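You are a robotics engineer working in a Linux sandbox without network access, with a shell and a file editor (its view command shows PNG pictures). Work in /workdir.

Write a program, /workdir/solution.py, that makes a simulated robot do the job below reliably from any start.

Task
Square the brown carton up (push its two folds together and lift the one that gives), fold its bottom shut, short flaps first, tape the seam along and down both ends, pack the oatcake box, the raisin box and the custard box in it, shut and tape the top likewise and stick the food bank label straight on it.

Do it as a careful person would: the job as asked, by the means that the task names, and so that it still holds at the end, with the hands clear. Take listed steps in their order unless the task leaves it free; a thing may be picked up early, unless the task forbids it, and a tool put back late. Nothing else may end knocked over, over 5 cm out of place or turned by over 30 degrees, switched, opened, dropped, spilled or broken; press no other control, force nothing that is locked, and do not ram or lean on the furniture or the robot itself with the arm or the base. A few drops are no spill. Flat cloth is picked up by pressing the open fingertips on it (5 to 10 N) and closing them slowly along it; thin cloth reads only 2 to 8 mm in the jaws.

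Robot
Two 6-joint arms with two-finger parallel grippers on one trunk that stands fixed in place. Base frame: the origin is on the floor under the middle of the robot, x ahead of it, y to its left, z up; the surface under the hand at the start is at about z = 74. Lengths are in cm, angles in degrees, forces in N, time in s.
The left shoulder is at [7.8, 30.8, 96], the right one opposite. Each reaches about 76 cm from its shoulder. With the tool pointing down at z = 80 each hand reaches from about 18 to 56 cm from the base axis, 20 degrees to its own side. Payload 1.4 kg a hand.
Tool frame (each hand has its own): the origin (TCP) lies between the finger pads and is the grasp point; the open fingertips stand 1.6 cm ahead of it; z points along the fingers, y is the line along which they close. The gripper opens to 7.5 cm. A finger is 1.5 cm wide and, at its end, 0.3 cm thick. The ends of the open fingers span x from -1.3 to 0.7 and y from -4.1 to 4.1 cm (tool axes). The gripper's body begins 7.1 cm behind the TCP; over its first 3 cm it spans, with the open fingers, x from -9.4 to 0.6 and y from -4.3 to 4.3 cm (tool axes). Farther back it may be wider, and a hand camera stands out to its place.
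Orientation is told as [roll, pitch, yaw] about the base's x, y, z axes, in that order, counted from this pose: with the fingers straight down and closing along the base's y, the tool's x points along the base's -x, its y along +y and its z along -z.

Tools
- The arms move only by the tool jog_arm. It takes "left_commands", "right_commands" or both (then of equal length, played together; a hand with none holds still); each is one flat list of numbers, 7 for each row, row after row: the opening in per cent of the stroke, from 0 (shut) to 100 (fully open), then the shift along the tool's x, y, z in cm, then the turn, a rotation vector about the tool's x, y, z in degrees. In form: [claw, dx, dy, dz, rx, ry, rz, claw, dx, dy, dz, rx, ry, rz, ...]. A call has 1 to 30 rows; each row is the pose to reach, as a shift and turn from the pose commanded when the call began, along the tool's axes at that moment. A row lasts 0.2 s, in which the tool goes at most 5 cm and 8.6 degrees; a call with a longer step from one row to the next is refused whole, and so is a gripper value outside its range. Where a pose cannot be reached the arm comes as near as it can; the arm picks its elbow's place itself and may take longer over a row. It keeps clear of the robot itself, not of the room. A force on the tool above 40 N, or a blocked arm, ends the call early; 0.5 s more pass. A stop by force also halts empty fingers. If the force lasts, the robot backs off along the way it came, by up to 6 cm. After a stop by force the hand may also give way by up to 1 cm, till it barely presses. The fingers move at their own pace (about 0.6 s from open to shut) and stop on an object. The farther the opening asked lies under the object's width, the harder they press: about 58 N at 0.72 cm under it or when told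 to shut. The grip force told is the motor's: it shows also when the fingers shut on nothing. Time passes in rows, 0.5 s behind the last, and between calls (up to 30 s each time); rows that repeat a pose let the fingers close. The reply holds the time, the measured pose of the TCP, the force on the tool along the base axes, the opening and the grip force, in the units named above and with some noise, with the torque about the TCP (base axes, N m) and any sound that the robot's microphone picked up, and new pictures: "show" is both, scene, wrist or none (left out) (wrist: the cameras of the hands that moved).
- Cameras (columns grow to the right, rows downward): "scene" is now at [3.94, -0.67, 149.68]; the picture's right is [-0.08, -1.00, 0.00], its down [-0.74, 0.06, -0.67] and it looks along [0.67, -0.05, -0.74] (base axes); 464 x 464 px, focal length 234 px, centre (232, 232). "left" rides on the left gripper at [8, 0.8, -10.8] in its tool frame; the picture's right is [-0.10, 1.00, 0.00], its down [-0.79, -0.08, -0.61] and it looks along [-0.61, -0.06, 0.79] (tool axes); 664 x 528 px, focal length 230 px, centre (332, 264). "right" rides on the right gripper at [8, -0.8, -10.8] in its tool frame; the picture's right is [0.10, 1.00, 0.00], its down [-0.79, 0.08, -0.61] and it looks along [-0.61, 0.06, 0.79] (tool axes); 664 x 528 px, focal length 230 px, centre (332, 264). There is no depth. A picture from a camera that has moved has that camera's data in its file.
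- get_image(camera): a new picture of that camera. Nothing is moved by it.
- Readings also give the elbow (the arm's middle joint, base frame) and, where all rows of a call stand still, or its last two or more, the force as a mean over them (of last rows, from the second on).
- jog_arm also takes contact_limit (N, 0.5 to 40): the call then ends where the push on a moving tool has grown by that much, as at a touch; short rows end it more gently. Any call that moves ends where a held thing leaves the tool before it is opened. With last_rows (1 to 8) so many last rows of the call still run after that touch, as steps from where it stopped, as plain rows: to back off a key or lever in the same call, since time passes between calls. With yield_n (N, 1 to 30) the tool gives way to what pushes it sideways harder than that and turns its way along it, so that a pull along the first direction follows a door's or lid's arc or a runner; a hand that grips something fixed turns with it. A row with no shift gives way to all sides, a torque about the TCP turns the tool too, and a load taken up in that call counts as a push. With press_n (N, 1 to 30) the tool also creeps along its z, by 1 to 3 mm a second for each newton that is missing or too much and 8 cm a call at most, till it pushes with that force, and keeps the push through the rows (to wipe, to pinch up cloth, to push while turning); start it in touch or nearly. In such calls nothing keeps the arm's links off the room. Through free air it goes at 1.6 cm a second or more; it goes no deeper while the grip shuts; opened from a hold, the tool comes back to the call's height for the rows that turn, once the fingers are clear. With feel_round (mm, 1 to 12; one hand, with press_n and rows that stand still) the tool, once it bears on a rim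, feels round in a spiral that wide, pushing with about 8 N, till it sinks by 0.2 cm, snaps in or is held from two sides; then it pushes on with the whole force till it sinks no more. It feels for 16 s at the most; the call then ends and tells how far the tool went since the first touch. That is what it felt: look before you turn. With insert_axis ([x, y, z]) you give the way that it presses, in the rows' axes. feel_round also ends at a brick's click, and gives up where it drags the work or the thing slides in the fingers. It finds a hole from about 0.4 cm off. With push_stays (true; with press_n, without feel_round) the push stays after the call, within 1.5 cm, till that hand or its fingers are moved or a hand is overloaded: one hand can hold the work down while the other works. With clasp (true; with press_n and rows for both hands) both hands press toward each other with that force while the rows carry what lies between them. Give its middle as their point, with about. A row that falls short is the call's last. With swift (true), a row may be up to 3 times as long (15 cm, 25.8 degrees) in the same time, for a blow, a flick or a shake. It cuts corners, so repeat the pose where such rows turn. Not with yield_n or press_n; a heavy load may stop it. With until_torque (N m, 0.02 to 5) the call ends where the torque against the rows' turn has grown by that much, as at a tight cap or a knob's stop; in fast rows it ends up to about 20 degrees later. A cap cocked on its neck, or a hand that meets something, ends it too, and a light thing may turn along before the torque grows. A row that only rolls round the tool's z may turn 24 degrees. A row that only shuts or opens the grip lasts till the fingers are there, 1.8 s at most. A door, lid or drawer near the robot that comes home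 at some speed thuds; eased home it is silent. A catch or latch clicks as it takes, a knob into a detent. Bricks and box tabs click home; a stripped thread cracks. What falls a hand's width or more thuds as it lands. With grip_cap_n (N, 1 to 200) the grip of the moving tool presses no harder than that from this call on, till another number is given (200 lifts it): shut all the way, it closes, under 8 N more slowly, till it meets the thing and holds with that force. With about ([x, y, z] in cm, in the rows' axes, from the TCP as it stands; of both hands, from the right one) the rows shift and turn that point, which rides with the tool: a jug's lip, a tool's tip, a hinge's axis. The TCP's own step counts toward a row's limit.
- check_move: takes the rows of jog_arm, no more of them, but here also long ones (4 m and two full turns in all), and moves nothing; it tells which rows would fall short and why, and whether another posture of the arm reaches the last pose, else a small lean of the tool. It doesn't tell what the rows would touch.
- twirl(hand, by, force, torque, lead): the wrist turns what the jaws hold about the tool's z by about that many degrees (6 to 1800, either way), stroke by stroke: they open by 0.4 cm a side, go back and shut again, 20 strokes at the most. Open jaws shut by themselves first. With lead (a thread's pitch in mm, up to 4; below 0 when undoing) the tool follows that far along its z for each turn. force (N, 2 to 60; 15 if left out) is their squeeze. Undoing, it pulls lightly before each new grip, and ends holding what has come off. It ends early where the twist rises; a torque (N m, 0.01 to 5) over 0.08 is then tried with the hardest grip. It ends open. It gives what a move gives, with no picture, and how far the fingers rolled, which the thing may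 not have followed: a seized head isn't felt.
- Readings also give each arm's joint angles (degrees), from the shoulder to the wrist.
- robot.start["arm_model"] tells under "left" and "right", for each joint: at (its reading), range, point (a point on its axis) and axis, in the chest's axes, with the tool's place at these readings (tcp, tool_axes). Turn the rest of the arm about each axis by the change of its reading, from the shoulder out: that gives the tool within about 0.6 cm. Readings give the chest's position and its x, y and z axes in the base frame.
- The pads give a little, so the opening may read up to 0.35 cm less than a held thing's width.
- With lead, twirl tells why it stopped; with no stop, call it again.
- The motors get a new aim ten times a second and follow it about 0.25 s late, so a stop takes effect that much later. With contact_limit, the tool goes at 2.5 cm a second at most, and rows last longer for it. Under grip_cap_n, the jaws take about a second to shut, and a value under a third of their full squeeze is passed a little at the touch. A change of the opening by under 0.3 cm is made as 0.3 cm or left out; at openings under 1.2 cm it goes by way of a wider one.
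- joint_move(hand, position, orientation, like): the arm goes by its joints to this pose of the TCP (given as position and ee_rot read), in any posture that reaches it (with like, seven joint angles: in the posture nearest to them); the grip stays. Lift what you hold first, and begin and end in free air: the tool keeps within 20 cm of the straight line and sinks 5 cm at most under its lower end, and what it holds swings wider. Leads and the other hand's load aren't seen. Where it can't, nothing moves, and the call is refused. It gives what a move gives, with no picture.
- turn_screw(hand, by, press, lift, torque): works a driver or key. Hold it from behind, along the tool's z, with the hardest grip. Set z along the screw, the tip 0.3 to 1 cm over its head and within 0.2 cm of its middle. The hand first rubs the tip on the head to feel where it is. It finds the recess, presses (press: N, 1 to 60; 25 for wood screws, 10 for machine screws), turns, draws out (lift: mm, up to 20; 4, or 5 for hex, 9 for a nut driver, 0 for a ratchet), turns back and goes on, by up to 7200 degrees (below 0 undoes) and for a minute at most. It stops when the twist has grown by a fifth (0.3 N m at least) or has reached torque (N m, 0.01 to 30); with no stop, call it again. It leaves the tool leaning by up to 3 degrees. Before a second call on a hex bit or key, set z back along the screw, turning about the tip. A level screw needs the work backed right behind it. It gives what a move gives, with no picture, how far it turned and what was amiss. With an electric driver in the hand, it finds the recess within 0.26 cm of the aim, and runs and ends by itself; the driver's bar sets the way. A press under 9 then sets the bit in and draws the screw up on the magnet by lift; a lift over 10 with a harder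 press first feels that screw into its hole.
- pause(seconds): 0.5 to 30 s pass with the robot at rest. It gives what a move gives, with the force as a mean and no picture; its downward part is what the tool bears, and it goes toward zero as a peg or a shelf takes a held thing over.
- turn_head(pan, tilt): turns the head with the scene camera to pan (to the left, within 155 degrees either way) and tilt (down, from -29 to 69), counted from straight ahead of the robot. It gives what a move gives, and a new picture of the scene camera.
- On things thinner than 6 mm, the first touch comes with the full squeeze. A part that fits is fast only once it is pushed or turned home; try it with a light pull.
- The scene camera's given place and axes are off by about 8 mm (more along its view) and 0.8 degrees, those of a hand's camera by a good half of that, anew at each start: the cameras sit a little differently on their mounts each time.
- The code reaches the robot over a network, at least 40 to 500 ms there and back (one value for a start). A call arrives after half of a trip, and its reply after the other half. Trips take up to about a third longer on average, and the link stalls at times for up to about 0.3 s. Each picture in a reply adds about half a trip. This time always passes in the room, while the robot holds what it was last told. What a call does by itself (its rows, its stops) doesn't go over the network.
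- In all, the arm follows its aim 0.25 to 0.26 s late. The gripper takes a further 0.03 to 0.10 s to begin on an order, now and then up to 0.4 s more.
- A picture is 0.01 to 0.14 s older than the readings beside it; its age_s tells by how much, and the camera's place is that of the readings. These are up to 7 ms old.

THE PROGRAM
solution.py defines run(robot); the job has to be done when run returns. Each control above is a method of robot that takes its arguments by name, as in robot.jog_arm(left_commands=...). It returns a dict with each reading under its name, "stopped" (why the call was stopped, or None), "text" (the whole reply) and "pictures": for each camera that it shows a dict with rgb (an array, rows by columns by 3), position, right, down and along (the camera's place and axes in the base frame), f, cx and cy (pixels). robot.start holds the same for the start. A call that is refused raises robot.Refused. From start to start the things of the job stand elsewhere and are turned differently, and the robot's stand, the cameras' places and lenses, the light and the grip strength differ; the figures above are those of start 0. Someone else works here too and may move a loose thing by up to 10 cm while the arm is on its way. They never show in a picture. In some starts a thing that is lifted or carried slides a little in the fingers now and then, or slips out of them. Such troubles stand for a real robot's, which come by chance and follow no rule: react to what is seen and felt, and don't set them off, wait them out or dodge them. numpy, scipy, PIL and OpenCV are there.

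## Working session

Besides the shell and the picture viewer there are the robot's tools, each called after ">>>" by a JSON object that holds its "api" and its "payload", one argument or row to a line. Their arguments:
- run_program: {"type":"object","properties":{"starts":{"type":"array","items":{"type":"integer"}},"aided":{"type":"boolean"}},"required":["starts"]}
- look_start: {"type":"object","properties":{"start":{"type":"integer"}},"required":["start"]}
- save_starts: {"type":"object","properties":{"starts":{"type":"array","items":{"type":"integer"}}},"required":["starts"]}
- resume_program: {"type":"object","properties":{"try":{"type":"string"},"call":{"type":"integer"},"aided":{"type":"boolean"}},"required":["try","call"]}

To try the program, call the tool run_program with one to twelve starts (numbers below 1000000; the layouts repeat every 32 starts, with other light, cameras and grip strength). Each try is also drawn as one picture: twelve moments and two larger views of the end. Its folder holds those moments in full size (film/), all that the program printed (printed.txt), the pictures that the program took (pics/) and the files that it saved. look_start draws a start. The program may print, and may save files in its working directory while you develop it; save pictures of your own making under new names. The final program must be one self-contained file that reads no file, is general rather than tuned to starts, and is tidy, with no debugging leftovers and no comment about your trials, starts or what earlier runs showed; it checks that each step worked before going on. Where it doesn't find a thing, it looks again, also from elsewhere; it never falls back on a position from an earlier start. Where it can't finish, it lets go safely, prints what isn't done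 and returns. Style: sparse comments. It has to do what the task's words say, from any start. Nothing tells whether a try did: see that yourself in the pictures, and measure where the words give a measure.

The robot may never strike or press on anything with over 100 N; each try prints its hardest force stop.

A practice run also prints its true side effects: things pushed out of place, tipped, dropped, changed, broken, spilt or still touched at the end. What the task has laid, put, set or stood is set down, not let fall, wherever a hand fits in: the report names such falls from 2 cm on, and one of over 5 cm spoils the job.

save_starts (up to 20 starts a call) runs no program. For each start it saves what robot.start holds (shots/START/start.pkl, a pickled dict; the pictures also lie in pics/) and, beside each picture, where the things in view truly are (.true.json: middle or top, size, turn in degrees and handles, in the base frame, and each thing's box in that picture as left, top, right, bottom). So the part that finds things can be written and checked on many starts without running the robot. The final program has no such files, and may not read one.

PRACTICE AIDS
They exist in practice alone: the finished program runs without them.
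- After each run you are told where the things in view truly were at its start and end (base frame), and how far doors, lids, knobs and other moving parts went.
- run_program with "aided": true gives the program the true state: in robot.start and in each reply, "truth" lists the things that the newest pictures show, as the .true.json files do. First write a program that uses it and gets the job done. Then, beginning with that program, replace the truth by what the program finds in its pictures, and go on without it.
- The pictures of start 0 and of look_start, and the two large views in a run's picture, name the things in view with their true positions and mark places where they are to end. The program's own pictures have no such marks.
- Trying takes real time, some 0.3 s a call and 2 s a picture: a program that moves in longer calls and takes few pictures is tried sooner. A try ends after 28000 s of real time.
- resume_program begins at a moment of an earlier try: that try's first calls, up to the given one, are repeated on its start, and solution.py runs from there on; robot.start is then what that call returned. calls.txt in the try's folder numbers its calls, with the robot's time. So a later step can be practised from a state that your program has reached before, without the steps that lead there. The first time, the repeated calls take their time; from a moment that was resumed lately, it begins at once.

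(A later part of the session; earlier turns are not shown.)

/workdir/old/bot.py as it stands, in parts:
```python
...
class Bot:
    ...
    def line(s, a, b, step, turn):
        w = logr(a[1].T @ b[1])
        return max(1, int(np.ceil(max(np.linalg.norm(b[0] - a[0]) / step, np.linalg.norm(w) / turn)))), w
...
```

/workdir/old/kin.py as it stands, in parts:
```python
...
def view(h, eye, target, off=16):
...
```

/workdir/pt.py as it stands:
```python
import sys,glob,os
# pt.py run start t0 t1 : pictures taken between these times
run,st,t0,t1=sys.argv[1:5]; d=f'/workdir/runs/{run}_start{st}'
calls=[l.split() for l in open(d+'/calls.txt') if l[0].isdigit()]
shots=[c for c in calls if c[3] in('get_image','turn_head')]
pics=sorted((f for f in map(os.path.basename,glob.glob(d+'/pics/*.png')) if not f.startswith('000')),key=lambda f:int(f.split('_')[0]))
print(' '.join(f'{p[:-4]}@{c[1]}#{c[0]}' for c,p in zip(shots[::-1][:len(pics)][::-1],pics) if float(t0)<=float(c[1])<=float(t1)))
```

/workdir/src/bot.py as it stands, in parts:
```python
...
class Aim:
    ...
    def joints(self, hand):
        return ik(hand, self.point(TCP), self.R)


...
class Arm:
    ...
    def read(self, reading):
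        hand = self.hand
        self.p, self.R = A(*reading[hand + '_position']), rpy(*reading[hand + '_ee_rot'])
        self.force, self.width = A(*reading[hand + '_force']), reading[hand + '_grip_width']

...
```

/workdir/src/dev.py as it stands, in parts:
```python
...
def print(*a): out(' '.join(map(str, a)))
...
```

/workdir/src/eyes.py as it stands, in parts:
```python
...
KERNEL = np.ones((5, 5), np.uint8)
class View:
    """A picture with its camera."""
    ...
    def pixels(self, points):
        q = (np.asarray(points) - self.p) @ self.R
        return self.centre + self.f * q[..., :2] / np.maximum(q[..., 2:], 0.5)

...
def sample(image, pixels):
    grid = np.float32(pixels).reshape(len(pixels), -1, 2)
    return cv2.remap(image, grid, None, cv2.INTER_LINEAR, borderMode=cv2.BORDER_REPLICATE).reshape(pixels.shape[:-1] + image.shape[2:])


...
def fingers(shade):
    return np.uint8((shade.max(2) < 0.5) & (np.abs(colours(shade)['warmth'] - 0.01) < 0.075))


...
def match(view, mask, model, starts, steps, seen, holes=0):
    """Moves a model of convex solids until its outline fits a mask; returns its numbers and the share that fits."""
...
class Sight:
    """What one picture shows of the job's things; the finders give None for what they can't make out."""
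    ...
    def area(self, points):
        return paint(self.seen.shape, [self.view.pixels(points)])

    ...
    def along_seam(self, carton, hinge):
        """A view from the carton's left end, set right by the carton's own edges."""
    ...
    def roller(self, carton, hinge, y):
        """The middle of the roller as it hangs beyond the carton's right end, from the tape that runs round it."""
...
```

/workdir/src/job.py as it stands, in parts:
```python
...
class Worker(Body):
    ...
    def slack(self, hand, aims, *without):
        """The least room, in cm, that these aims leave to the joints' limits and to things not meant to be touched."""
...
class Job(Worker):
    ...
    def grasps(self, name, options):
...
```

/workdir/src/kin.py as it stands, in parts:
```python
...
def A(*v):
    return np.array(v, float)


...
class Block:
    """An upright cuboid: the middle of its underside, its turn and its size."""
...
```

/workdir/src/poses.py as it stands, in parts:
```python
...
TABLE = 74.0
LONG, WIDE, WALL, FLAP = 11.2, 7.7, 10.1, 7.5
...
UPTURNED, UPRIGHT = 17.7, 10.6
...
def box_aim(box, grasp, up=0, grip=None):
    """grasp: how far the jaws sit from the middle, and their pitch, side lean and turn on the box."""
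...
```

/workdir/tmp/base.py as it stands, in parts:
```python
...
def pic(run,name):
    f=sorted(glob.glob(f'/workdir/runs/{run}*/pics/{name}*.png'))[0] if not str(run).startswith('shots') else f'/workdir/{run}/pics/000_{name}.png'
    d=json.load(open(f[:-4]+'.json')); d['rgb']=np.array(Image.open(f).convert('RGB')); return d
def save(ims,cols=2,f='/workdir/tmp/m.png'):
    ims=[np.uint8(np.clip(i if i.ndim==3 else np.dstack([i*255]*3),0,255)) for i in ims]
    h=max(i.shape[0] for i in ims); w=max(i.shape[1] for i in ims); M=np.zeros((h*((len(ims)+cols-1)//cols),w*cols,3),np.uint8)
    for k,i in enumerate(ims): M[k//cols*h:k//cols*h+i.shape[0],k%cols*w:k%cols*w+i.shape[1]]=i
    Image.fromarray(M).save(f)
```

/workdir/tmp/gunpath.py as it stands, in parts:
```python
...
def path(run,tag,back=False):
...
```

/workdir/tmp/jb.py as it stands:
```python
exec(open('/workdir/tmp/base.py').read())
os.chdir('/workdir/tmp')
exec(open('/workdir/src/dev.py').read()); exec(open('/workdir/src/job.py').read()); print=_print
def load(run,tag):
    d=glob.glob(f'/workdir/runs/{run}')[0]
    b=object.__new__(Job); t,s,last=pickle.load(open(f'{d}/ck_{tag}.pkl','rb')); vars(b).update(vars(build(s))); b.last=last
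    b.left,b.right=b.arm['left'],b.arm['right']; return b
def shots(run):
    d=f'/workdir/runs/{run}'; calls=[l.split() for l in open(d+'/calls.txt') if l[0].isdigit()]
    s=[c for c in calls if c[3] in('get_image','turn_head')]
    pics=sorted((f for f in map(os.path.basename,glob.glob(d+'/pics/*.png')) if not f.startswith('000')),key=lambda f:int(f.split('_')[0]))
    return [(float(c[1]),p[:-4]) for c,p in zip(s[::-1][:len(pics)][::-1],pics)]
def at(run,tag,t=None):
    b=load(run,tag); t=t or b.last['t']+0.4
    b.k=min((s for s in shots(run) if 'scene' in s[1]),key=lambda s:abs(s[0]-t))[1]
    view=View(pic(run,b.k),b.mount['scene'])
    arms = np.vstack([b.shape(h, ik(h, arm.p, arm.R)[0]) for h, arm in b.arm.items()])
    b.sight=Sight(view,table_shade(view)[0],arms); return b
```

View /workdir/tmp/m.png

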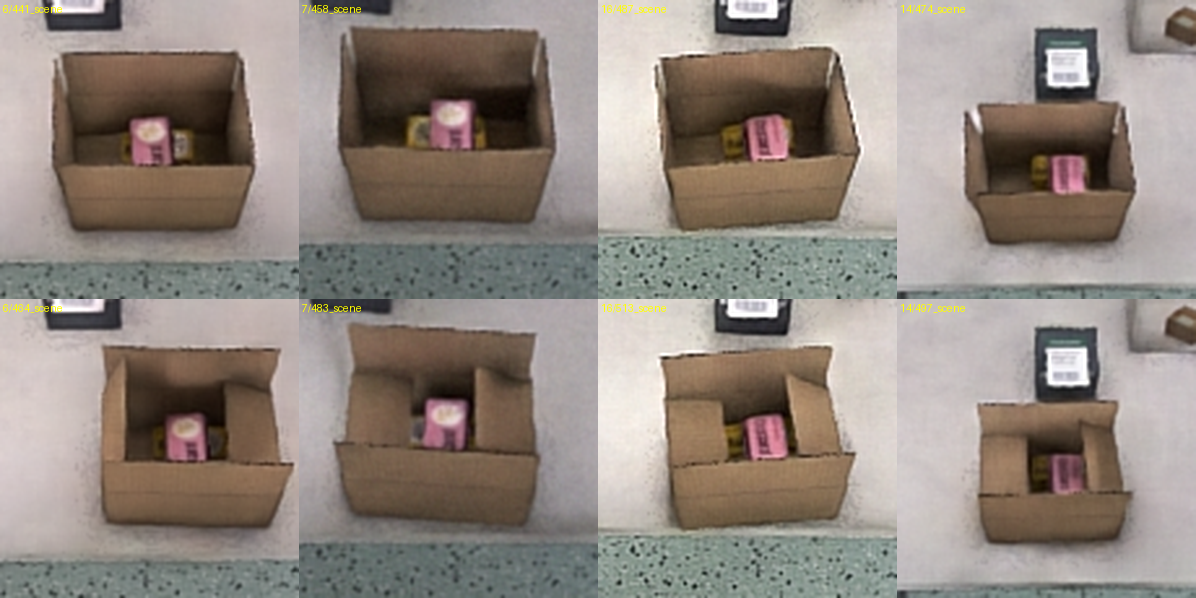

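```bash
cd /workdir && for r in runs/127_* runs/119_*; do grep -E "^\[crs t[0-9]+\] (46|75) " $r/full.txt | sed 's/bro\[.*t90 //; s/ 0 \[[^]]*\]//; s/crs //' | awk -v r=$r '{k=$2; if (k==75 && p!=75) print substr(r,6), $0; p=k}' | cut -c1-150; done; sed -n '/== clear/,$p' runs/127_start3/full.txt | grep -vE "survey|^\[pin " | sed 's/bro\[/[/; s/ t90 / /' | cut -c1-130 | head -50
```

```text
127_start10 [t251] 75 -0.04 4.60 Le[-0.3 0.8 -0.2] Re[-0.4 -0.7 -0.2] ftf=2 lbf=77 ltf=5 lw=87 rbf=76
127_start10 [t855] 75 0.02 4.30 Le[-0.1 0.6 -0.1] Re[-0.4 -0.7 -0.2] ltf=72 lw=88 rtf=72
127_start11 [t175] 75 -0.11 4.30 Le[-0.2 0.5 -0.2] Re[-0.2 -0.7 -0.4] lbf=74 lw=91 rbf=80
127_start11 [t728] 75 0.11 4.60 Le[-0.1 0.6 -0.1] Re[-0.3 -0.7 -0.1] ltf=71 lw=88 rtf=69
127_start14 [t286] 75 -0.11 4.10 Le[0.2 0.6 -0.4] Re[-0.1 -0.6 -0.1] lbf=79 rbf=74
127_start14 [t993] 75 0.10 3.80 Le[-0.5 0.9 -0.1] Re[-0.1 -0.3 -0. ] ftf=-2 ltf=69 lw=88 rtf=68
127_start15 [t218] 75 -0.16 3.50 Le[-0.2 0.7 -0.3] Re[-0. -0.5 -0.3] lbf=78 lw=92 rbf=77
127_start16 [t199] 75 0.13 5.30 Le[-0.2 0.8 -0.2] Re[-0.1 -0.9 0. ] btf=3 lbf=75 rbf=74
127_start16 [t803] 75 -0.14 6.10 Le[-0.4 0.7 -0.5] Re[-0.3 -0.9 -0.2] ltf=71 lw=88 rtf=75
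127_start18 [t218] 75 -0.14 4.30 Le[-0.2 0.7 -0.3] Re[-0.2 -0.8 -0.4] lbf=76 lw=89 rbf=78
127_start29 [t258] 75 0.41 7.00 Le[0.6 1.1 -0.1] Re[0.1 -1.7 0.2] bbf=-3 btf=6 fbf=-2 lbf=67 lw=86 rbf=70
127_start29 [t887] 75 0.13 5.90 Le[0.1 0.5 -0.1] Re[-0.4 -1.4 -0.1] ltf=68 lw=88 rtf=71
127_start4 [t270] 75 0.19 5.60 Le[-0.1 1.1 0.1] Re[0.1 -0.6 -0.2] lbf=75 lw=87 rbf=75
127_start4 [t837] 75 0.01 5.80 Le[-0.3 1.7 -0.3] Re[-0.5 -0.7 -0.4] ltf=74 lw=88 rtf=70
127_start6 [t154] 75 0.30 6.50 Le[0. 1.2 0.1] Re[-0.3 -1.4 -0.2] btf=4 lbf=69 lw=87 rbf=69
127_start6 [t750] 75 -0.05 6.20 Le[-1.2 3.5 -1.1] Re[-0.3 -1.2 -0.3] ltf=73 lw=87 rtf=23
127_start7 [t203] 75 0.04 5.20 Le[-0.1 0.6 -0.1] Re[-0.1 -0.5 -0.2] btf=2 lbf=74 lw=88 rbf=76
127_start7 [t811] 75 0.17 5.00 Le[0.  0.8 -0. ] Re[-0.4 -0.7 -0. ] ltf=68 lw=87 rtf=66
119_start1 [t256] 75 0.50 5.10 Le[-0.2 1.  0.4] Re[-0. -0.8 0.1] lbf=67 lw=87 rbf=68
119_start1 [t862] 75 0.10 5.10 Le[-0.2 1. -0. ] Re[-0. -0.5 -0.2] ltf=71 lw=89 rtf=68
119_start12 [t238] 75 -0.05 5.70 Le[-0.1 0.7 -0.4] Re[-0.2 -0.8 -0.1] lbf=80 lw=91 rbf=79
119_start17 [t280] 75 0.75 7.00 Le[0. 1.2 0.5] Re[-0.2 -1.1 0.4] bbf=-6 fbf=-5 lbf=63 lw=85 rbf=66
119_start17 [t868] 75 0.03 6.40 Le[-0.5 0.9 -0.2] Re[-0.2 -0.9 -0.2] ltf=70 lw=87 rtf=72
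119_start2 [t228] 75 0.22 6.10 Le[-0.1 0.8 0.1] Re[-0.3 -0.6 -0. ] bbf=-2 fbf=-2 ftf=2 lbf=73 lw=87 rbf=72
119_start2 [t784] 75 0.01 5.30 Le[0.1 0.7 -0.2] Re[-0.4 -0.6 -0.1] ltf=68 lw=87 rtf=74
119_start20 [t234] 75 0.24 4.90 Le[-0.2 1.2 0.2] Re[-0.3 -0.6 -0.2] bbf=-2 fbf=-2 lbf=71 lw=87 rbf=71
119_start20 [t810] 75 0.01 4.50 Le[0.3 0.8 -0.2] Re[-0.4 -0.5 -0.2] ltf=69 lw=88 rtf=72
119_start22 [t285] 75 -0.03 4.80 Le[-0.2 0.7 -0.4] Re[-0.5 -0.9 -0.1] bbf=-2 ftf=2 lbf=75 lw=87 rbf=76
119_start25 [t286] 75 0.64 7.00 Le[0.3 0.8 0.5] Re[-0.3 -1.3 0.3] bbf=-5 btf=2 fbf=-5 lbf=66 lw=85 rbf=66
119_start25 [t1069] 75 0.21 5.60 Le[-0.1 1.4 -0.1] Re[-0.3 -0.6 -0. ] ltf=69 lw=88 rtf=66
119_start26 [t214] 75 0.01 4.00 Le[-0.3 0.6 0.1] Re[0. -0.6 -0.4] lbf=75 lw=88 rbf=79
119_start26 [t1167] 75 0.12 5.00 Le[-0.2 0.4 0.1] Re[-0.2 -0.9 -0.2] ltf=72 lw=87 rtf=68
119_start29 [t272] 75 0.56 7.00 Le[0.6 0.9 0.2] Re[0.2 -1.7 0.3] bbf=-3 btf=4 fbf=-2 lbf=66 lw=86 rbf=68
119_start30 [t200] 75 -0.00 4.40 Le[-0.3 0.8 -0.3] Re[-0. -1. -0.2] ftf=2 lbf=76 rbf=77
119_start9 [t242] 75 0.33 5.60 Le[0. 0.7 0.1] Re[-0.4 -1.1 0.1] lbf=70 lw=87 rbf=71
119_start9 [t881] 75 0.10 4.10 Le[-0.2 0.7 -0.1] Re[0.1 -0.2 0. ] ltf=68 lw=88 rbf=92 rtf=70
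== clear 108.2
[carton t108] [46.9 -15.1] 0.70 h1.3 a1 fit0.99 
== room 108.2
[carton t108] [46.9 -15. ] 0.70 h1.3 a1 fit0.99 
[lay t108] [47. -14. 74.] 0 2.58 2.43 
[unmoved t116] carton [0.1 -0.1] 0.40 0.99 Le[-0.3 0.  0.1] Re[-0.  0.1 -0. ] lw=2
[pinned t134] [3.  0. -19.] Le[-0.6 0.9 -0.7] Re[0. 0. 1.1] lw=2
[carton t134] [47.4 -15.2] -0.80 h1.3 a-1 fit0.99 Le[-0.6 0.9 -0.7] Re[0. 0. 1.1] lw=2
[under t137] -1.06 Le[-0.6 0.9 -0.7] Re[0.1 -0.9 -0.3] lw=4
[raised t142] Le[-0.5 0.9 -0.7] Re[-1.6 1.2 -0.2] fbf=-2 lw=64
[carton t142] [48.2 -7.5] -1.90 h15.8 a66 fit1.00 Le[-0.5 0.9 -0.7] Re[-1.6 1.2 -0.2] fbf=-2 lw=64
[bent t147] 139 Le[-0.5 0.9 -0.9] Re[0.  1.5 -0.4] lw=25
[carton t160] [51.  3.2] -0.40 h15.8 a26 fit0.98 Le[-0.5 0.9 -0.9] Re[-0.1 -0. -0.4] lw=25
[carton t172] [50.5 3.5] 0.00 h15.8 a28 fit0.99 
square_up: the carton is not square
[carton t172] [50.8 3.5] 0.00 h15.8 a26 fit0.99 
[unmoved t180] carton [-0.2 -0.1] 0.00 1.00 Le[-0.4 -0.2 0.1] Re[-0.2 0.2 0.2] lw=25
[pinned t192] [3.  0. -19.] Le[-0.5 0.5 -0.5] Re[0. 0.2 0.8] lw=19
[carton t192] [50.6 3.4] 0.70 h15.8 a20 fit0.99 Le[-0.5 0.5 -0.5] Re[0. 0.2 0.8] lw=19
[under t195] 0 Le[-0.5 0.5 -0.5] Re[-0.3 0.1 -0.2] lw=19
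[raised t200] Le[-0.5 0.5 -0.5] Re[-1.2 1.3 0.1] lw=66 rbf=2
[carton t200] [50.6 3.4] 0.70 h15.8 a68 fit0.99 Le[-0.5 0.5 -0.5] Re[-1.2 1.3 0.1] lw=66 rbf=2
[bent t205] 139 Le[-0.1 0.6 -0.6] Re[-7.5 -2.5 -0.9] lw=135
[carton t218] [51.1 4.6] 3.70 h15.8 a90 fit0.99 Le[-0.1 0.6 -0.6] Re[-0.7 0.2 -0.4] lw=93
[carton t231] [50.8 4.5] 4.10 h15.8 a90 fit0.99 
== square 231.3
[carton t231] [50.8 4.4] 3.80 h15.8 a90 fit0.99 
[unmoved t239] carton [0.3 -0.1] -0.40 1.00 Re[-0.  0.1 0.1] lw=91
[pinched t246] 0.31 Re[0.1 -0. -0.3] bbf=-3 ftf=4 lw=88
[stood t252] Re[0.3 0.2 0.8] bbf=4 ftf=2
[carried t255] Re[-0.2 0.1 0.3] bbf=2 ftf=2 lw=73
[carton t266] [40.7 2.1] -5.30 h25.2 a-5 fit0.95 
== upend 265.6
[carton t266] [40.7 2.1] -5.30 h25.2 a-5 fit0.95 
[unmoved t272] carton [0. 0.] 1.50 0.95 Le[-0.2 -0.2 0. ] Re[-0.1 0.  0. ] ftf=2 lw=77
[clasp t278] -0.77 Le[-0.1 -0.5 0.1] Re[-0.1 0.4 0.2] lw=66
[swung t281] Le[-0.1 -0.8 0.3] Re[-0.2 0.8 0.2] lw=60
[carton t304] [36.6 -1.6] 13.90 h25.2 a14 fit0.94 
[unmoved t309] carton [5.1 1.4] 3.00 0.85 Le[-0.1 -0.1 -0. ] Re[-0.1 -0.  0. ] lw=65
fold_short: the carton has moved
[carton t335] [37.6 -1. ] 20.20 h25.2 a20 fit0.93 
[unmoved t340] carton [3.8 0.6] 3.00 0.86 Le[-0.2 -0.1 -0.5] Re[-0.1 0.1 -0.1] lw=65
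fold_short: the carton has moved
[carton t366] [36.7 -1.3] 14.60 h25.2 a15 fit0.94 
[unmoved t370] carton [4.9 0.9] 6.00 0.86 Le[-0.1 -0. -0.1] Re[-0.  0.1 -0. ] lw=65
fold_short: the carton has moved
[carton t396] [36.9 -1.4] 15.70 h25.2 a16 fit0.94 
[unmoved t401] carton [4.7 1.1] 3.80 0.85 Le[-0.2 -0. -0.2] Re[0. 0.1 0. ] lw=65
fold_short: the carton has moved
TROUBLE short1 the carton has moved 406.2
```

```bash
cd /workdir && sed -n '/== long2/,$p' runs/127_start16/full.txt | grep -vE "survey|unmoved|gunup|gundown" | sed 's/bro\[/[/; s/ t90 / /; s/Le\[.*Re/Re/' | cut -c1-200 | head -28;  sed -n '/== long2/,$p' runs/127_start16/full.txt | grep -E "roller|taped|held" | cut -c1-220; echo;  sed -n '/== long2/,$p' runs/127_start11/full.txt | grep -E "roller|taped|held" | cut -c1-220; grep -A12 "== smooth" runs/127_start4/full.txt | cut -c1-120; grep -m3 survey runs/127_start4/full.txt | cut -c1-170
```

```text
== long2 889.9
[carton t890] [41. -1.4] 4.90 h15.1 a5 fit1.00 
[held t902] Le[0.1 0.2 -0.2] lw=88 rtf=97
[gun t913] 2.17 Re[-0. -0.3 0.4] lw=88 rtf=97
[roller t925] [-3.5 -0.5 -1. ] 0.22 true [41.9 -17.9  3.2] 86 walls [[40.6, 9.8], [42.4, -12.5]] [41.5 -1.4] Re[0.2 0.2 0.1] lw=88 rtf=97
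[roll t930] -13.20 -5.60 0 0 [0. -13.2 -5.7] true [45.1 -15.1 -5.9] 86 walls [[40.6, 9.8]] [41.5 -1.4] Re[0. -0. -0.1] rtf=97
[roll t931] -12.40 -5.60 0 0 [0.1 -12.3 -5.6] true [45.1 -14.3 -5.9] 87 walls [[40.6, 9.8]] [41.5 -1.4] Re[0.1 0.1 -0. ] rtf=97
[roll t932] -11.60 -5.60 0 0 [0.2 -11.7 -5.7] true [45. -13.6 -5.8] 87 walls [[40.6, 9.8]] [41.5 -1.4] Re[0.2 -0. -0.1] rtf=97
[roll t934] -10.80 -5.60 0 0 [0.1 -11.5 -5.8] true [44.9 -13.7 -5.9] 87 walls [[40.6, 9.8]] [41.5 -1.4] Re[0.2 -0.7 -0.2] rtf=97
[roll t935] -10.00 -5.60 0 0 [0.1 -11.5 -5.8] true [44.8 -13.7 -6. ] 87 walls [[40.6, 9.8]] [41.5 -1.4] Re[0.2 -1.4 -0.2] rtf=97
[roll t936] -11.50 -5.60 6.50 0 [0.2 -10.6 -5.6] true [44.9 -13.7 -6.1] 87 walls [[40.6, 9.8]] [41.5 -1.4] Re[0.2 0.9 -0. ] rtf=97
[roll t937] -10.60 -5.60 6.50 0 [0.2 -10.4 -5.7] true [45. -13.6 -6.1] 87 walls [[40.6, 9.8]] [41.5 -1.4] Re[0.2 0.2 -0.1] rtf=97
[roll t939] -10.60 -1 6.50 0 [0.2 -10.4 -1.3] true [44.9 -13.7 -1.8] 86 walls [[40.6, 9.8]] [41.5 -1.4] Re[0.2 0.2 -0.3] rtf=97
[roll t940] -11.50 -0.20 2.50 0 [0.6 -10.8 -0.1] true [45.4 -13.6 -0.5] 87 walls [[40.6, 9.8]] [41.5 -1.4] Re[0.6 0.7 0.1] rtf=97
[roll t941] -11.50 0.40 2.50 0 [1.3 -9.8 1.1] true [46.1 -12.3  0.7] 88 walls [[40.6, 9.8]] [41.5 -1.4] Re[1.1 1.7 0.7] rtf=97
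[roll t942] -11.50 1.00 2.50 0 [1.3 -8.9 1.6] true [46.3 -11.4  1.1] 88 walls [[40.6, 9.8]] [41.5 -1.4] Re[1.1 2.6 0.6] rtf=97
[roll t944] -8.70 1.30 0 -2 [0.3 -8.1 1.4] true [45.1 -10.4  1.2] 87 walls [[40.6, 9.8]] [41.5 -1.4] Re[0.3 0.6 0.1] rtf=97
[roll t945] -8.90 1.30 0 -7.50 [0.3 -8.4 1.3] true [45. -10.6  1.2] 87 walls [[40.6, 9.8]] [41.5 -1.4] Re[0.2 0.5 -0. ] rtf=97
[roll t946] -9.10 1.20 0 -7.50 [0.3 -8.5 1.3] true [45. -10.5  1.2] 87 walls [[40.6, 9.8]] [41.5 -1.4] Re[0.3 0.6 0.1] rtf=97
[roll t950] 2.90 1.50 0.90 -7.50 [0.1 2.8 1.2] true [44.2 -0.1 1.2] 88 walls [[40.6, 9.8]] [41.5 -1.4] Re[0.1 -0.1 -0.2] rtf=97
[carton t983] [41. -1.4] 5.30 h15.1 a5 fit1.00 
[taped t983] 0.00 2.00 
tape_end: the tape does not cover the seam and the end
[carton t983] [41. -1.4] 4.90 h15.1 a5 fit1.00 
[held t995] Le[0.1 0.1 -0.2] lw=88 rtf=97
[gun t1004] 2.17 Re[-0. -0.1 0.4] rtf=97
[roller t1016] [-3.3 -0.2 -0.8] 0.22 true [41.7 -18.4  3.1] 86 walls [[40.6, 9.8]] [41.5 -1.4] Re[0.1 -0.  0.1] rtf=97
[roll t1022] -13.20 -5.60 0 0 [0.2 -13.  -5.6] true [44.8 -15.2 -5.8] 87 walls [[40.6, 9.8]] [41.5 -1.4] Re[0.1 0.2 0. ] rtf=97
[held t902] Le[0.1 0.2 -0.2] lw=88 rtf=97
[roller t925] [-3.5 -0.5 -1. ] 0.22 true [41.9 -17.9  3.2] 86 walls [[40.6, 9.8], [42.4, -12.5]] [41.5 -1.4] Le[0.1 0.2 -0.2] Re[0.2 0.2 0.1] lw=88 rtf=97
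[taped t983] 0.00 2.00 
[held t995] Le[0.1 0.1 -0.2] lw=88 rtf=97
[roller t1016] [-3.3 -0.2 -0.8] 0.22 true [41.7 -18.4  3.1] 86 walls [[40.6, 9.8]] [41.5 -1.4] Le[0.1 0.1 -0.2] Re[0.1 -0.  0.1] rtf=97
[taped t1076] 0.00 2.00 
[held t1087] Le[0.2 0. -0.2] lw=88 rtf=97
[roller t1110] [-1.7 -0.2 -1. ] 0.22 true [43.3 -18.4  2.9] 90 walls [[40.6, 9.8]] [41.5 -1.4] Le[0.3 0. -0.2] Re[0. 0. -0.] rtf=97
[taped t1170] 0.00 2.00 
[held t1181] Le[-0.  0.2 -0.1] ftf=89 lw=88 rtf=97
[roller t1204] [-3.1 -0.3 -0.8] 0.21 true [42.1 -18.7  3. ] 86 walls [[40.5, 9.8]] [41.5 -1.4] Le[-0.  0.2 -0.1] Re[0.1 0. -0.1] rtf=97
[taped t1263] 0.00 6.40 

[held t827] Le[0.5 0.4 -0.4] btf=86 lw=88 rtf=95
[roller t850] [-0.9 -0.3 0.4] 0.20 true [38.1 -18.7  4.2] 92 walls [[38.4, 9.5], [38.5, -12.9]] [38.5 -1.7] Le[0.5 0.4 -0.4] Re[-0.2 0.3 0. ] btf=86 lw=88 rtf=95
[taped t906] 1.00 6.20 
[held t981] Le[-0.2 0.1 -0.4] lw=88 rtf=95
[roller t1004] [-0.9 -0.1 0.3] 0.25 true [40.6 -18.  4.1] 91 walls [[39.3, -12.3]] [38.6 -1.1] Le[-0.2 0.1 -0.4] Re[-0.1 -0. -0. ] rtf=95
[taped t1062] 0.40 6.20 
[held t1073] Le[-0.2 0.3 -0.4] lw=88 rtf=95
  ! t1092 stopped in row 28 (right hand): the held thing left the tool; the commanded pose is now the measured one
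== smooth 1272.5
[survey t1277] fee[71.4 -10.3]26 gun[45.1 -66.3]22 
[unmoved t1281] tape gun [-0.1 0.4] -2.20 Re[0.2 -0.1 0.3] 
[survey t1294] fee[71.4 -10.3]26 gun[47.5 -65.5]-2 
[survey t1294] fee[71.4 -10.3]26 gun[47.5 -65.5]-2 
[unmoved t1297] tape gun [-0.2 0.5] -0.90 Re[-0.1 0.4 0.3] 
[survey t1308] fee[71.4 -10.3]26 gun[49.1 -66.8]2 
[survey t1308] fee[71.4 -10.3]26 gun[49. -66.7]2 
[unmoved t1312] tape gun [-0.3 0.3] -0.90 Re[0.2 0.1 0.2] 
[survey t1324] fee[71.4 -10.3]26 gun[49.8 -66.7]4 
stow_gun: the tape gun is not back in its place
[survey t1324] fee[71.4 -10.3]26 gun[49.8 -66.7]4 
[unmoved t1328] tape gun [-0.2 0.4] -0.60 Re[0.1 0.2 0.2] 
[survey t4] oat[39.6 10.4]60 rai[50.8 4.9]-80 cus[63.2 7.8]-38 gun[48.6 -64.8]8 fee[71.5 -10.3]26 
[survey t4] oat[39.6 10.4]60 rai[50.8 4.9]-80 cus[63.1 7.7]-37 gun[48.6 -64.8]8 fee[71.4 -10.3]25 
[survey t26] rai[50.8 4.9]-80 cus[63.1 7.7]-37 gun[48.7 -64.8]8 fee[71.4 -10.3]26 oat[31.9 31.6]86 
```

```bash
cd /workdir && cat > tmp/seam.py <<'E'
exec(open('/workdir/tmp/jb.py').read())
import sys
from PIL import Image
def cases(run):
    L=open(f'/workdir/runs/{run}/full.txt').read().split('\n'); car=None; hinge=UPTURNED; S=shots(run)
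    for l in L:
        if l.startswith('== upright') or l.startswith('[pack'): hinge=UPRIGHT
        m=re.match(r'\[carton t\d+\] \[\s*(\S+)\s+(\S+?)\s*\] (\S+) h(\S+)',l)
        if m: car=Block((float(m[1]),float(m[2]),TABLE),float(m[3]),(15.8,22.8,10)); hinge=UPRIGHT if float(m[4])<17 else hinge
        m=re.match(r'\[roller t(\d+)\] (.*) true \[(.*?)\] \d+ walls (.*?\]\]|\[\]) \[(.*?)\]',l)
        if m:
            k=min((s for s in S if 'left' in s[1]),key=lambda s:abs(s[0]-int(m[1])))
            if abs(k[0]-int(m[1]))<3: yield k[1],car,hinge,A(*map(float,m[3].split())),A(*map(float,m[5].split())),eval(m[4])
def sight_of(run,k):
    b=load(run,sorted(glob.glob(f'/workdir/runs/{run}/ck_*'))[0].split('ck_')[1][:-4]); P=pic(run,k)
    s=Sight(View(P,b.mount['left']),b.white['left']); V=View(P)
    Rc=np.column_stack([[-0.10,1,0],[-0.79,-0.08,-0.61],[-0.61,-0.06,0.79]]); R=V.R@Rot.from_matrix(Rc).as_matrix().T; p=V.p-R@A(8,0.8,-10.8)
    wedge = s.area([p+R@A(0.7, q * (3.75 + y), z) for q in (1, -1) for y, z in ((1, 2.4), (6, -6), (6, -13))])
    s.seen = 1 - cv2.dilate(cv2.medianBlur(fingers(s.shade), 15), KERNEL) * wedge
    return s
def draw(s,car,hinge):
    im=np.uint8(s.view.rgb).copy()
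    for V,c in ((View(s.view.picture),(255,0,0)),(s.along_seam(car,hinge),(0,255,0))):
        for a,b in [((q*WIDE,-LONG,0),(q*WIDE,LONG,0)) for q in (1,-1)]+[((q*WIDE,LONG,-9),(q*WIDE,LONG,0)) for q in (1,-1)]+[((-WIDE,q*LONG,0),(WIDE,q*LONG,0)) for q in (1,-1)]+[((0,-LONG-4.3,0),(0,-LONG-4.3,7))]:
            cv2.line(im,*[tuple(map(int,V.pixels(car.at(*v)+Z*hinge))) for v in (a,b)],c,1)
    return im
if __name__=='__main__':
    ims=[]
    for a in sys.argv[1:]:
        run,i=a.split(':'); k,car,hinge,*_=list(cases(run))[int(i)]; ims.append(draw(sight_of(run,k),car,hinge))
    Image.fromarray(np.hstack(ims)).save('/workdir/tmp/m.png')
E
python3 tmp/seam.py 127_start16:0 127_start11:3
```

```text
(no output)
```

View /workdir/tmp/m.png

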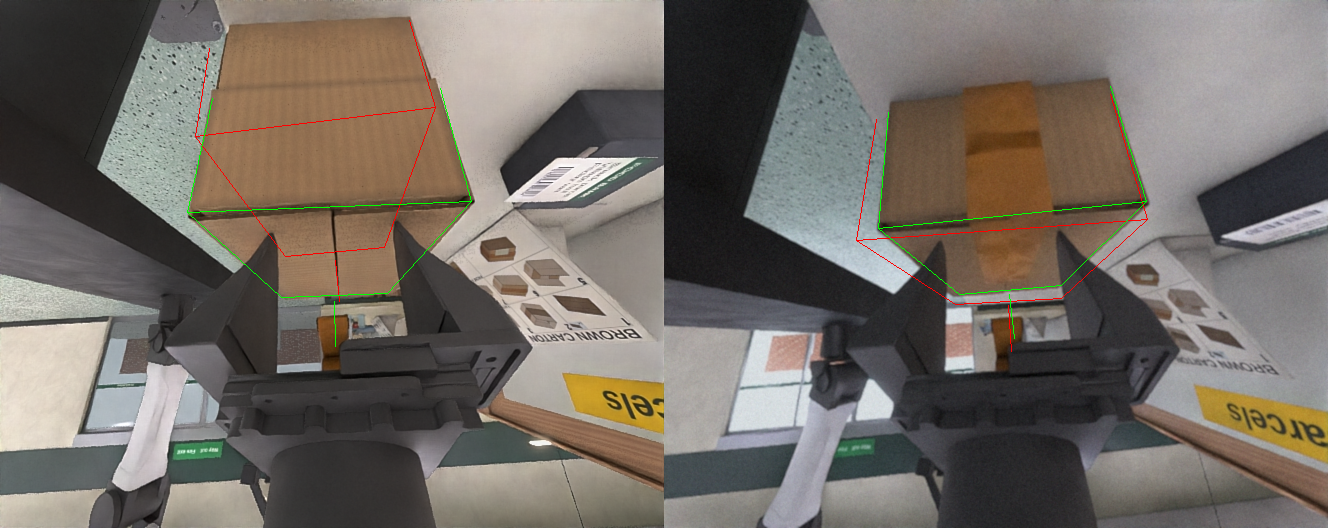

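```bash
cd /workdir && sed -i 's/; hinge=UPRIGHT if float(m\[4\])<17 else hinge/; hinge=UPRIGHT if m[4] in ("15.1","10.9") else UPTURNED if m[4] in ("22.2","18.0") else hinge/' tmp/seam.py && python3 tmp/seam.py 127_start16:2 127_start16:4 && python3 -c "
from PIL import Image
im=Image.open('tmp/m.png'); a=im.crop((170,60,520,400)).resize((700,680),Image.LANCZOS); b=im.crop((834,60,1184,400)).resize((700,680),Image.LANCZOS); M=Image.new('RGB',(1400,680)); M.paste(a,(0,0)); M.paste(b,(700,0)); M.save('tmp/m.png')"
```

```text
(no output)
```

View /workdir/tmp/m.png

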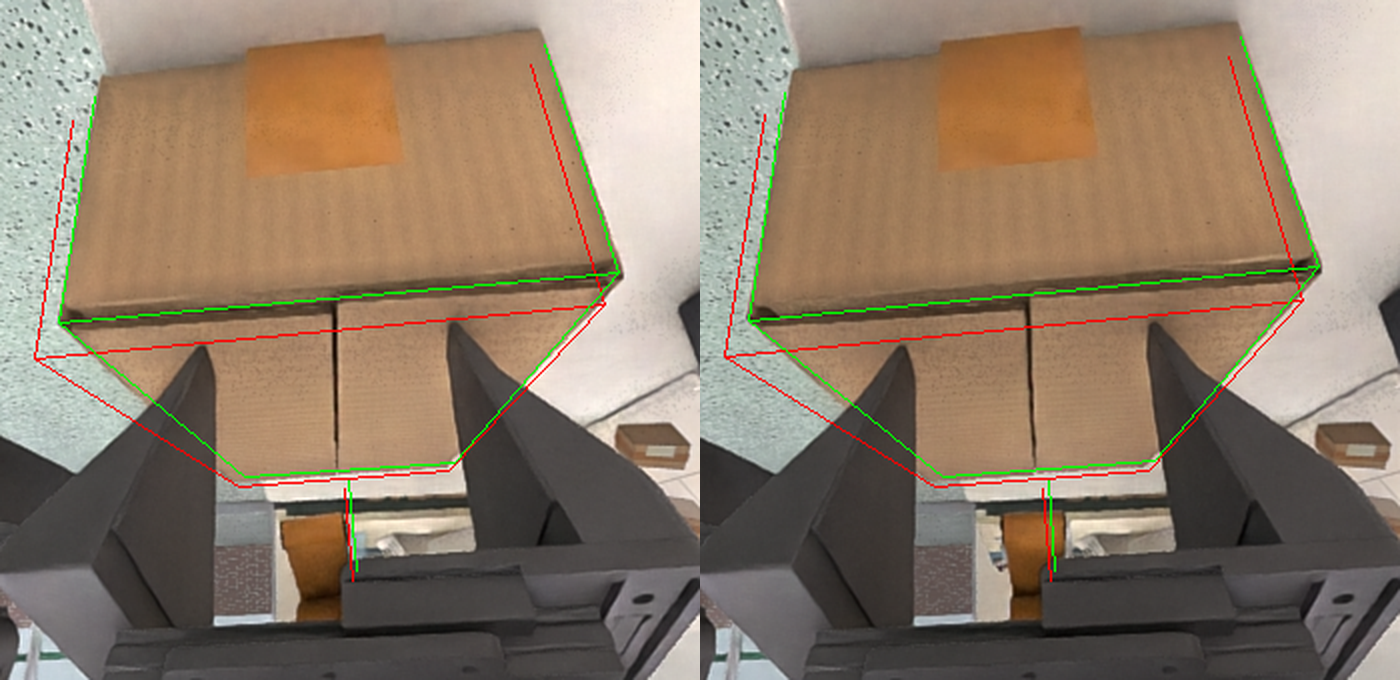

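```bash
cd /workdir && cat > tmp/seam2.py <<'E'
__name__='x'; exec(open('/workdir/tmp/seam.py').read())
rows=[]
for d in sorted(glob.glob('/workdir/runs/127_*')):
    run=os.path.basename(d); res=re.findall(r'\[roller t\d+\] \[\s*(\S+).*?\[roll t\d+\] \S+ -1 6.50 .*?true \[\s*(\S+).*?\[roll t\d+\] \S+ \S+ 0.90 .*?true \[\s*(\S+).*?\[taped t\d+\] (\S+) (\S+)',open(d+'/full.txt').read(),re.S)
    for i,(k,car,hinge,true,mid,walls) in enumerate(cases(run)):
        s=sight_of(run,k); V=s.along_seam(car,hinge); xs=np.arange(-3,3,0.1); ys=np.arange(-10,-3.9,0.25)
        L=sample(s.mask['light'],V.pixels([[car.at(x*(LONG-y)/26.7,y,hinge+0.2) for y in ys] for x in xs])).mean(1)
        dip=1-L[6:-6]/np.minimum(L[:-12],L[12:]); j=dip.argmax()
        r=s.roller(car,hinge,-LONG-5); rx=(car.W.T@(r-car.foot))[0]
        w=A(*walls[0]); slope=(w[0]-mid[0])/(w[1]-mid[1]); line=lambda y: mid[0]+slope*(y-mid[1])
        t=true[0]-line(true[1]); m=res[i] if i<len(res) else None
        print(run[4:],i,f'yaw{car.yaw:5.1f} seam{xs[j+6]:5.1f} dip{dip.max():.2f} roller{rx:5.1f} rel{rx-xs[j+6]:5.1f} true{t:5.1f} diff{rx-xs[j+6]-t:5.1f}', m and f'| wall{float(m[1])-line(-13.5):5.1f} end{float(m[2])-line(0):5.1f} ok {m[3]} {m[4]}')
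E
python3 tmp/seam2.py
```

```text
start10 0 yaw -6.4 seam  0.6 dip0.03 roller  1.3 rel  0.7 true -1.0 diff  1.7 | wall -2.0 end -1.7 ok 1.00 6.00
start10 1 yaw -1.5 seam  0.7 dip0.36 roller  0.9 rel  0.2 true  0.0 diff  0.1 | wall -0.8 end -0.6 ok 1.00 5.80
start10 2 yaw -2.3 seam -0.5 dip0.39 roller  2.1 rel  2.6 true  2.0 diff  0.5 | wall -0.0 end  0.1 ok 1.00 6.40
start10 3 yaw  0.4 seam -0.7 dip0.29 roller  0.4 rel  1.1 true  1.2 diff -0.1 | wall  0.7 end  0.5 ok 1.00 6.40
start11 0 yaw  0.0 seam  1.0 dip0.17 roller  0.9 rel -0.1 true -0.2 diff  0.0 | wall -1.0 end -0.6 ok 1.00 6.00
start11 1 yaw  0.4 seam  0.9 dip0.13 roller  1.0 rel  0.1 true  0.6 diff -0.5 | wall -0.5 end -0.1 ok 1.00 6.00
start11 2 yaw  0.0 seam -0.5 dip0.21 roller -1.1 rel -0.6 true -0.6 diff -0.0 | wall  0.5 end  0.6 ok 1.00 6.20
start11 3 yaw  4.9 seam -1.0 dip0.08 roller -1.1 rel -0.1 true  0.9 diff -1.0 | wall  1.8 end  2.2 ok 0.40 6.20
start14 0 yaw -6.8 seam  0.8 dip0.34 roller  1.5 rel  0.7 true -0.2 diff  0.8 | wall -1.4 end -1.3 ok 1.00 5.40
start14 1 yaw -2.2 seam  0.7 dip0.23 roller  1.3 rel  0.6 true  0.5 diff  0.1 | wall -0.8 end -0.5 ok 1.00 5.60
start14 2 yaw -1.9 seam -0.6 dip0.40 roller -0.2 rel  0.4 true  0.6 diff -0.2 | wall  0.9 end  0.8 ok 1.00 5.20
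start14 3 yaw  2.6 seam -0.2 dip0.17 roller  0.4 rel  0.6 true  1.2 diff -0.6 | wall  1.1 end  0.8 ok 1.00 5.40
start16 0 yaw  1.5 seam  0.9 dip0.16 roller -0.5 rel -1.4 true -0.8 diff -0.6 | wall -0.6 end  0.1 ok 1.00 6.00
start16 1 yaw  2.2 seam  0.8 dip0.21 roller -1.7 rel -2.5 true -2.3 diff -0.2 | wall -0.4 end  0.6 ok 1.00 6.00
start16 2 yaw  4.9 seam -1.1 dip0.32 roller -3.3 rel -2.2 true -0.9 diff -1.3 | wall  2.4 end  2.8 ok 0.00 2.00
start16 3 yaw  4.9 seam -1.1 dip0.39 roller -3.2 rel -2.1 true -1.2 diff -0.9 | wall  2.6 end  3.0 ok 0.00 2.00
start16 4 yaw  4.9 seam -1.1 dip0.31 roller -1.7 rel -0.6 true  0.4 diff -1.0 | wall  2.4 end  2.3 ok 0.00 2.00
start16 5 yaw  4.9 seam -1.0 dip0.35 roller -3.0 rel -2.0 true -0.9 diff -1.1 | wall  2.2 end  2.5 ok 0.00 6.40
start18 0 yaw -5.6 seam  0.3 dip0.25 roller  0.7 rel  0.4 true -0.7 diff  1.1 | wall -1.1 end -1.1 ok 1.00 6.00
start18 1 yaw -0.7 seam  0.3 dip0.26 roller  1.5 rel  1.2 true  1.4 diff -0.3 | wall -0.2 end  0.0 ok 1.00 6.20
start29 0 yaw  0.4 seam  0.4 dip0.37 roller -2.4 rel -2.8 true -2.4 diff -0.5 | wall  0.4 end  1.4 ok 1.00 6.00
start29 1 yaw  1.4 seam  0.5 dip0.29 roller -2.6 rel -3.1 true -2.2 diff -0.9 | wall  0.8 end  1.4 ok 1.00 6.20
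start29 2 yaw -0.4 seam -0.2 dip0.29 roller -1.8 rel -1.6 true -1.3 diff -0.4 | wall  1.0 end  1.5 ok 1.00 6.00
start29 3 yaw -3.4 seam -0.2 dip0.31 roller -2.1 rel -1.9 true -2.1 diff  0.1 | wall  0.8 end  1.1 ok 1.00 6.00
start4 0 yaw -4.4 seam  0.8 dip0.24 roller -0.0 rel -0.8 true -1.1 diff  0.3 | wall -0.6 end -0.8 ok 1.00 6.00
start4 1 yaw -1.4 seam  0.5 dip0.19 roller -0.2 rel -0.7 true -0.7 diff  0.0 | wall -0.9 end -0.7 ok 1.00 6.00
start4 2 yaw  0.8 seam -1.1 dip0.03 roller -0.2 rel  0.9 true  0.7 diff  0.2 | wall  0.6 end  0.7 ok 1.00 6.20
start4 3 yaw -1.5 seam -0.3 dip0.15 roller  0.1 rel  0.4 true  0.2 diff  0.2 | wall -0.2 end -0.2 ok 1.00 6.20
start6 0 yaw -1.9 seam  0.0 dip0.20 roller -1.8 rel -1.8 true -1.6 diff -0.2 | wall  0.3 end  0.9 ok 1.00 6.00
start6 1 yaw -0.4 seam  0.4 dip0.25 roller -1.5 rel -1.9 true -1.6 diff -0.3 | wall  0.2 end  1.1 ok 1.00 5.80
start7 0 yaw  0.7 seam  0.4 dip0.31 roller  2.1 rel  1.7 true  1.7 diff -0.1 | wall -0.6 end -0.2 ok 1.00 5.20
start7 1 yaw -0.4 seam  0.5 dip0.15 roller  2.1 rel  1.6 true  2.0 diff -0.4 | wall -0.6 end  0.0 ok 1.00 5.20
```

```bash
cd /workdir && grep -B5 "came down" runs/127_start30/full.txt | cut -c1-170 | head -16; grep -B2 -A1 "came down" runs/127_start10/full.txt runs/127_start3/full.txt -h | cut -c1-170; python3 - <<'E'
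exec(open('/workdir/tmp/jb.py').read())
for s in (30,10,3):
    b=load(f'127_start{s}','begin'); n='custard box'
    print(s,{k:(v.foot[:2],round(v.yaw)) for k,v in b.things.items()})
    options = [(shift, pitch, side, turn) for turn in (0, 180) for shift in (0, 2, -2) for pitch in range(-50, 51, 10) for side in (0, 8, -8, 16, -16, 24, -24)]
    G=b.grasps(n,options)[:6]; print(G,[round(b.slack('left',[box_aim(b.things[n],g,0,100)],n),1) for g in G], box_aim(b.things[n],G[0],0,100).joints('left'))
E
python3 pt.py 127 30 0 100
```

```text
[unmoved t10] oat[40.5, 19.0, 76.0] y-124 t0 [-0.  0.3] 2.40 Le[0.1 0. 0.1] lw=2
[box t15] oat[40.7, 18.9, 76.0] y-125 t0 5.57 Le[0.1 0.1 0.1] lw=2
[survey t25] rai[53.4 8.2]52 cus[68.4 13.5]52 gun[49.7 -52.9]11 fee[75.2 0.1]-0 oat[36.8 41.6]89 
[carton t25] [51.9 -20. ] 0.80 h1.3 a1 fit0.99 
[unmoved t32] cus[68.5, 13.4, 76.1] y50 t0 [0.1 0.1] -1.50 Le[0. -0.4 0.3] lw=2
clear_table: a finger came down on the custard box
[survey t42] rai[53.4 8.1]51 cus[68.4 13.6]53 gun[49.7 -52.8]10 fee[75.2 0.1]-1 oat[36.8 41.6]89 
[carton t42] [51.9 -20. ] 0.70 h1.3 a1 fit1.00 
[unmoved t50] cus[68.5, 13.4, 76.1] y50 t0 [0.1 -0. ] -2.50 Le[0.1 -0.4 0.4] lw=2
clear_table: a finger came down on the custard box
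[survey t63] rai[53.4 8.1]50 cus[68.5 13.5]52 gun[49.7 -52.8]10 fee[75.1 0.1]-1 oat[36.8 41.6]89 
[carton t63] [52.1 -19.8] -0.40 h1.3 a-0 fit0.99 
[unmoved t70] cus[68.6, 13.4, 76.1] y50 t0 [0.1 -0.1] -2.00 Le[0.1 -0.4 0.4] lw=2
clear_table: a finger came down on the custard box
[survey t83] rai[53.4 8.2]52 cus[68.5 13.5]53 gun[49.7 -52.8]10 fee[75.2 0.1]-1 oat[36.8 41.6]89 
[carton t83] [51.9 -20. ] 0.70 h1.3 a1 fit0.99 
[carton t29] [41. -14.6] 1.10 h1.3 a1 fit1.00 
[unmoved t35] cus[62.6, 16.8, 76.1] y4 t0 [-0.8 0.1] 4.00 Le[0. -0.7 0.4] lw=2
clear_table: a finger came down on the custard box
[survey t48] rai[49.2 11.8]-53 cus[63.4 17. ]3 gun[39.8 -47.9]9 fee[66.2 4.9]-1 oat[27.2 47.5]90 
[carton t48] [41.1 -14.5] 0.00 h1.3 a0 fit0.99 
[unmoved t54] cus[62.6, 16.8, 76.1] y4 t0 [-1.  0.2] 3.00 Le[-0. -0.7 0.5] lw=2
clear_table: a finger came down on the custard box
[survey t67] rai[49.1 11.8]-56 cus[63.4 17. ]2 gun[39.8 -48. ]9 fee[66.2 4.9]-1 oat[27.2 47.5]89 
--
[carton t57] [47.3 -15.2] 0.00 h1.3 a0 fit0.99 
[unmoved t65] cus[58.7, 15.9, 76.1] y-134 t0 [0.1 0.3] -3.10 Le[0. -0.2 0.2] lw=2
clear_table: a finger came down on the custard box
[survey t80] cus[58.8 16. ]46 gun[44.7 -48.1]11 fee[70.5 5.1]2 oat[31.9 47.7]-89 rai[41.1 49.3]89 
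30 {'oatcake box': (array([40.8, 18.7]), 51), 'raisin box': (array([53.4,  8.2]), 51), 'custard box': (array([68.4, 13.6]), 52), 'gun': (array([ 49.7, -52.9]), 11), 'feeder': (array([75.3,  0.1]), 0), 'carton': (array([ 52.1, -20.1]), -1)}
[(0, 20, 24, 180), (2, 10, 24, 180), (0, -40, -24, 0), (-2, -30, -24, 0), (-2, -40, -24, 0), (2, -40, -24, 0)] [np.float64(0.6), np.float64(0.7), np.float64(0.5), np.float64(1.5), np.float64(0.5), np.float64(0.5)] (array([  20.9,   71.8,   50.2,   28.8,  100.5, -113.7]), np.float64(4.330187476243196))
10 {'oatcake box': (array([32.2, 23.4]), 74), 'raisin box': (array([49.1, 11.8]), -56), 'custard box': (array([63.4, 17. ]), 2), 'gun': (array([ 39.8, -47.9]), 9), 'feeder': (array([66.2,  4.9]), -1), 'carton': (array([ 41. , -14.5]), 0)}
[(0, -30, 0, 0), (0, -30, -8, 0), (0, -40, -8, 0), (-2, -30, -8, 0), (-2, -30, 0, 0), (0, -40, 0, 0)] [np.float64(-0.1), np.float64(0.8), np.float64(0.5), np.float64(0.7), np.float64(-0.2), np.float64(-0.4)] (array([14. , 67.3, 48.7, 35. , 97.9, 13.9]), np.float64(5.928802461346798))
3 {'oatcake box': (array([34.1, 17.2]), 63), 'raisin box': (array([47.6, 17.1]), -90), 'custard box': (array([59.1, 16. ]), 49), 'gun': (array([ 44.7, -48. ]), 10), 'feeder': (array([70.5,  5.1]), 1), 'carton': (array([ 47.2, -15.2]), 0)}
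[(0, 20, 0, 180), (2, 10, 0, 180), (0, 30, 0, 180), (0, 0, 8, 180), (2, 20, 0, 180), (0, -40, 0, 0)] [np.float64(0.8), np.float64(1.7), np.float64(1.0), np.float64(1.4), np.float64(1.6), np.float64(0.7)] (array([  24.7,   67.2,   52.7,   54.2,  109.2, -107.3]), np.float64(7.663107941015397))
002_scene@4.1#2 003_scene@4.4#3 004_scene@4.6#4 005_scene@5.1#5 008_left@9.8#8 021_scene@24.8#18 025_left@31.9#21 032_scene@42.3#26 036_left@49.6#29 046_scene@62.7#37 050_left@70.1#40 060_scene@83.3#48 064_left@90.8#51 072_scene@98.0#58
```

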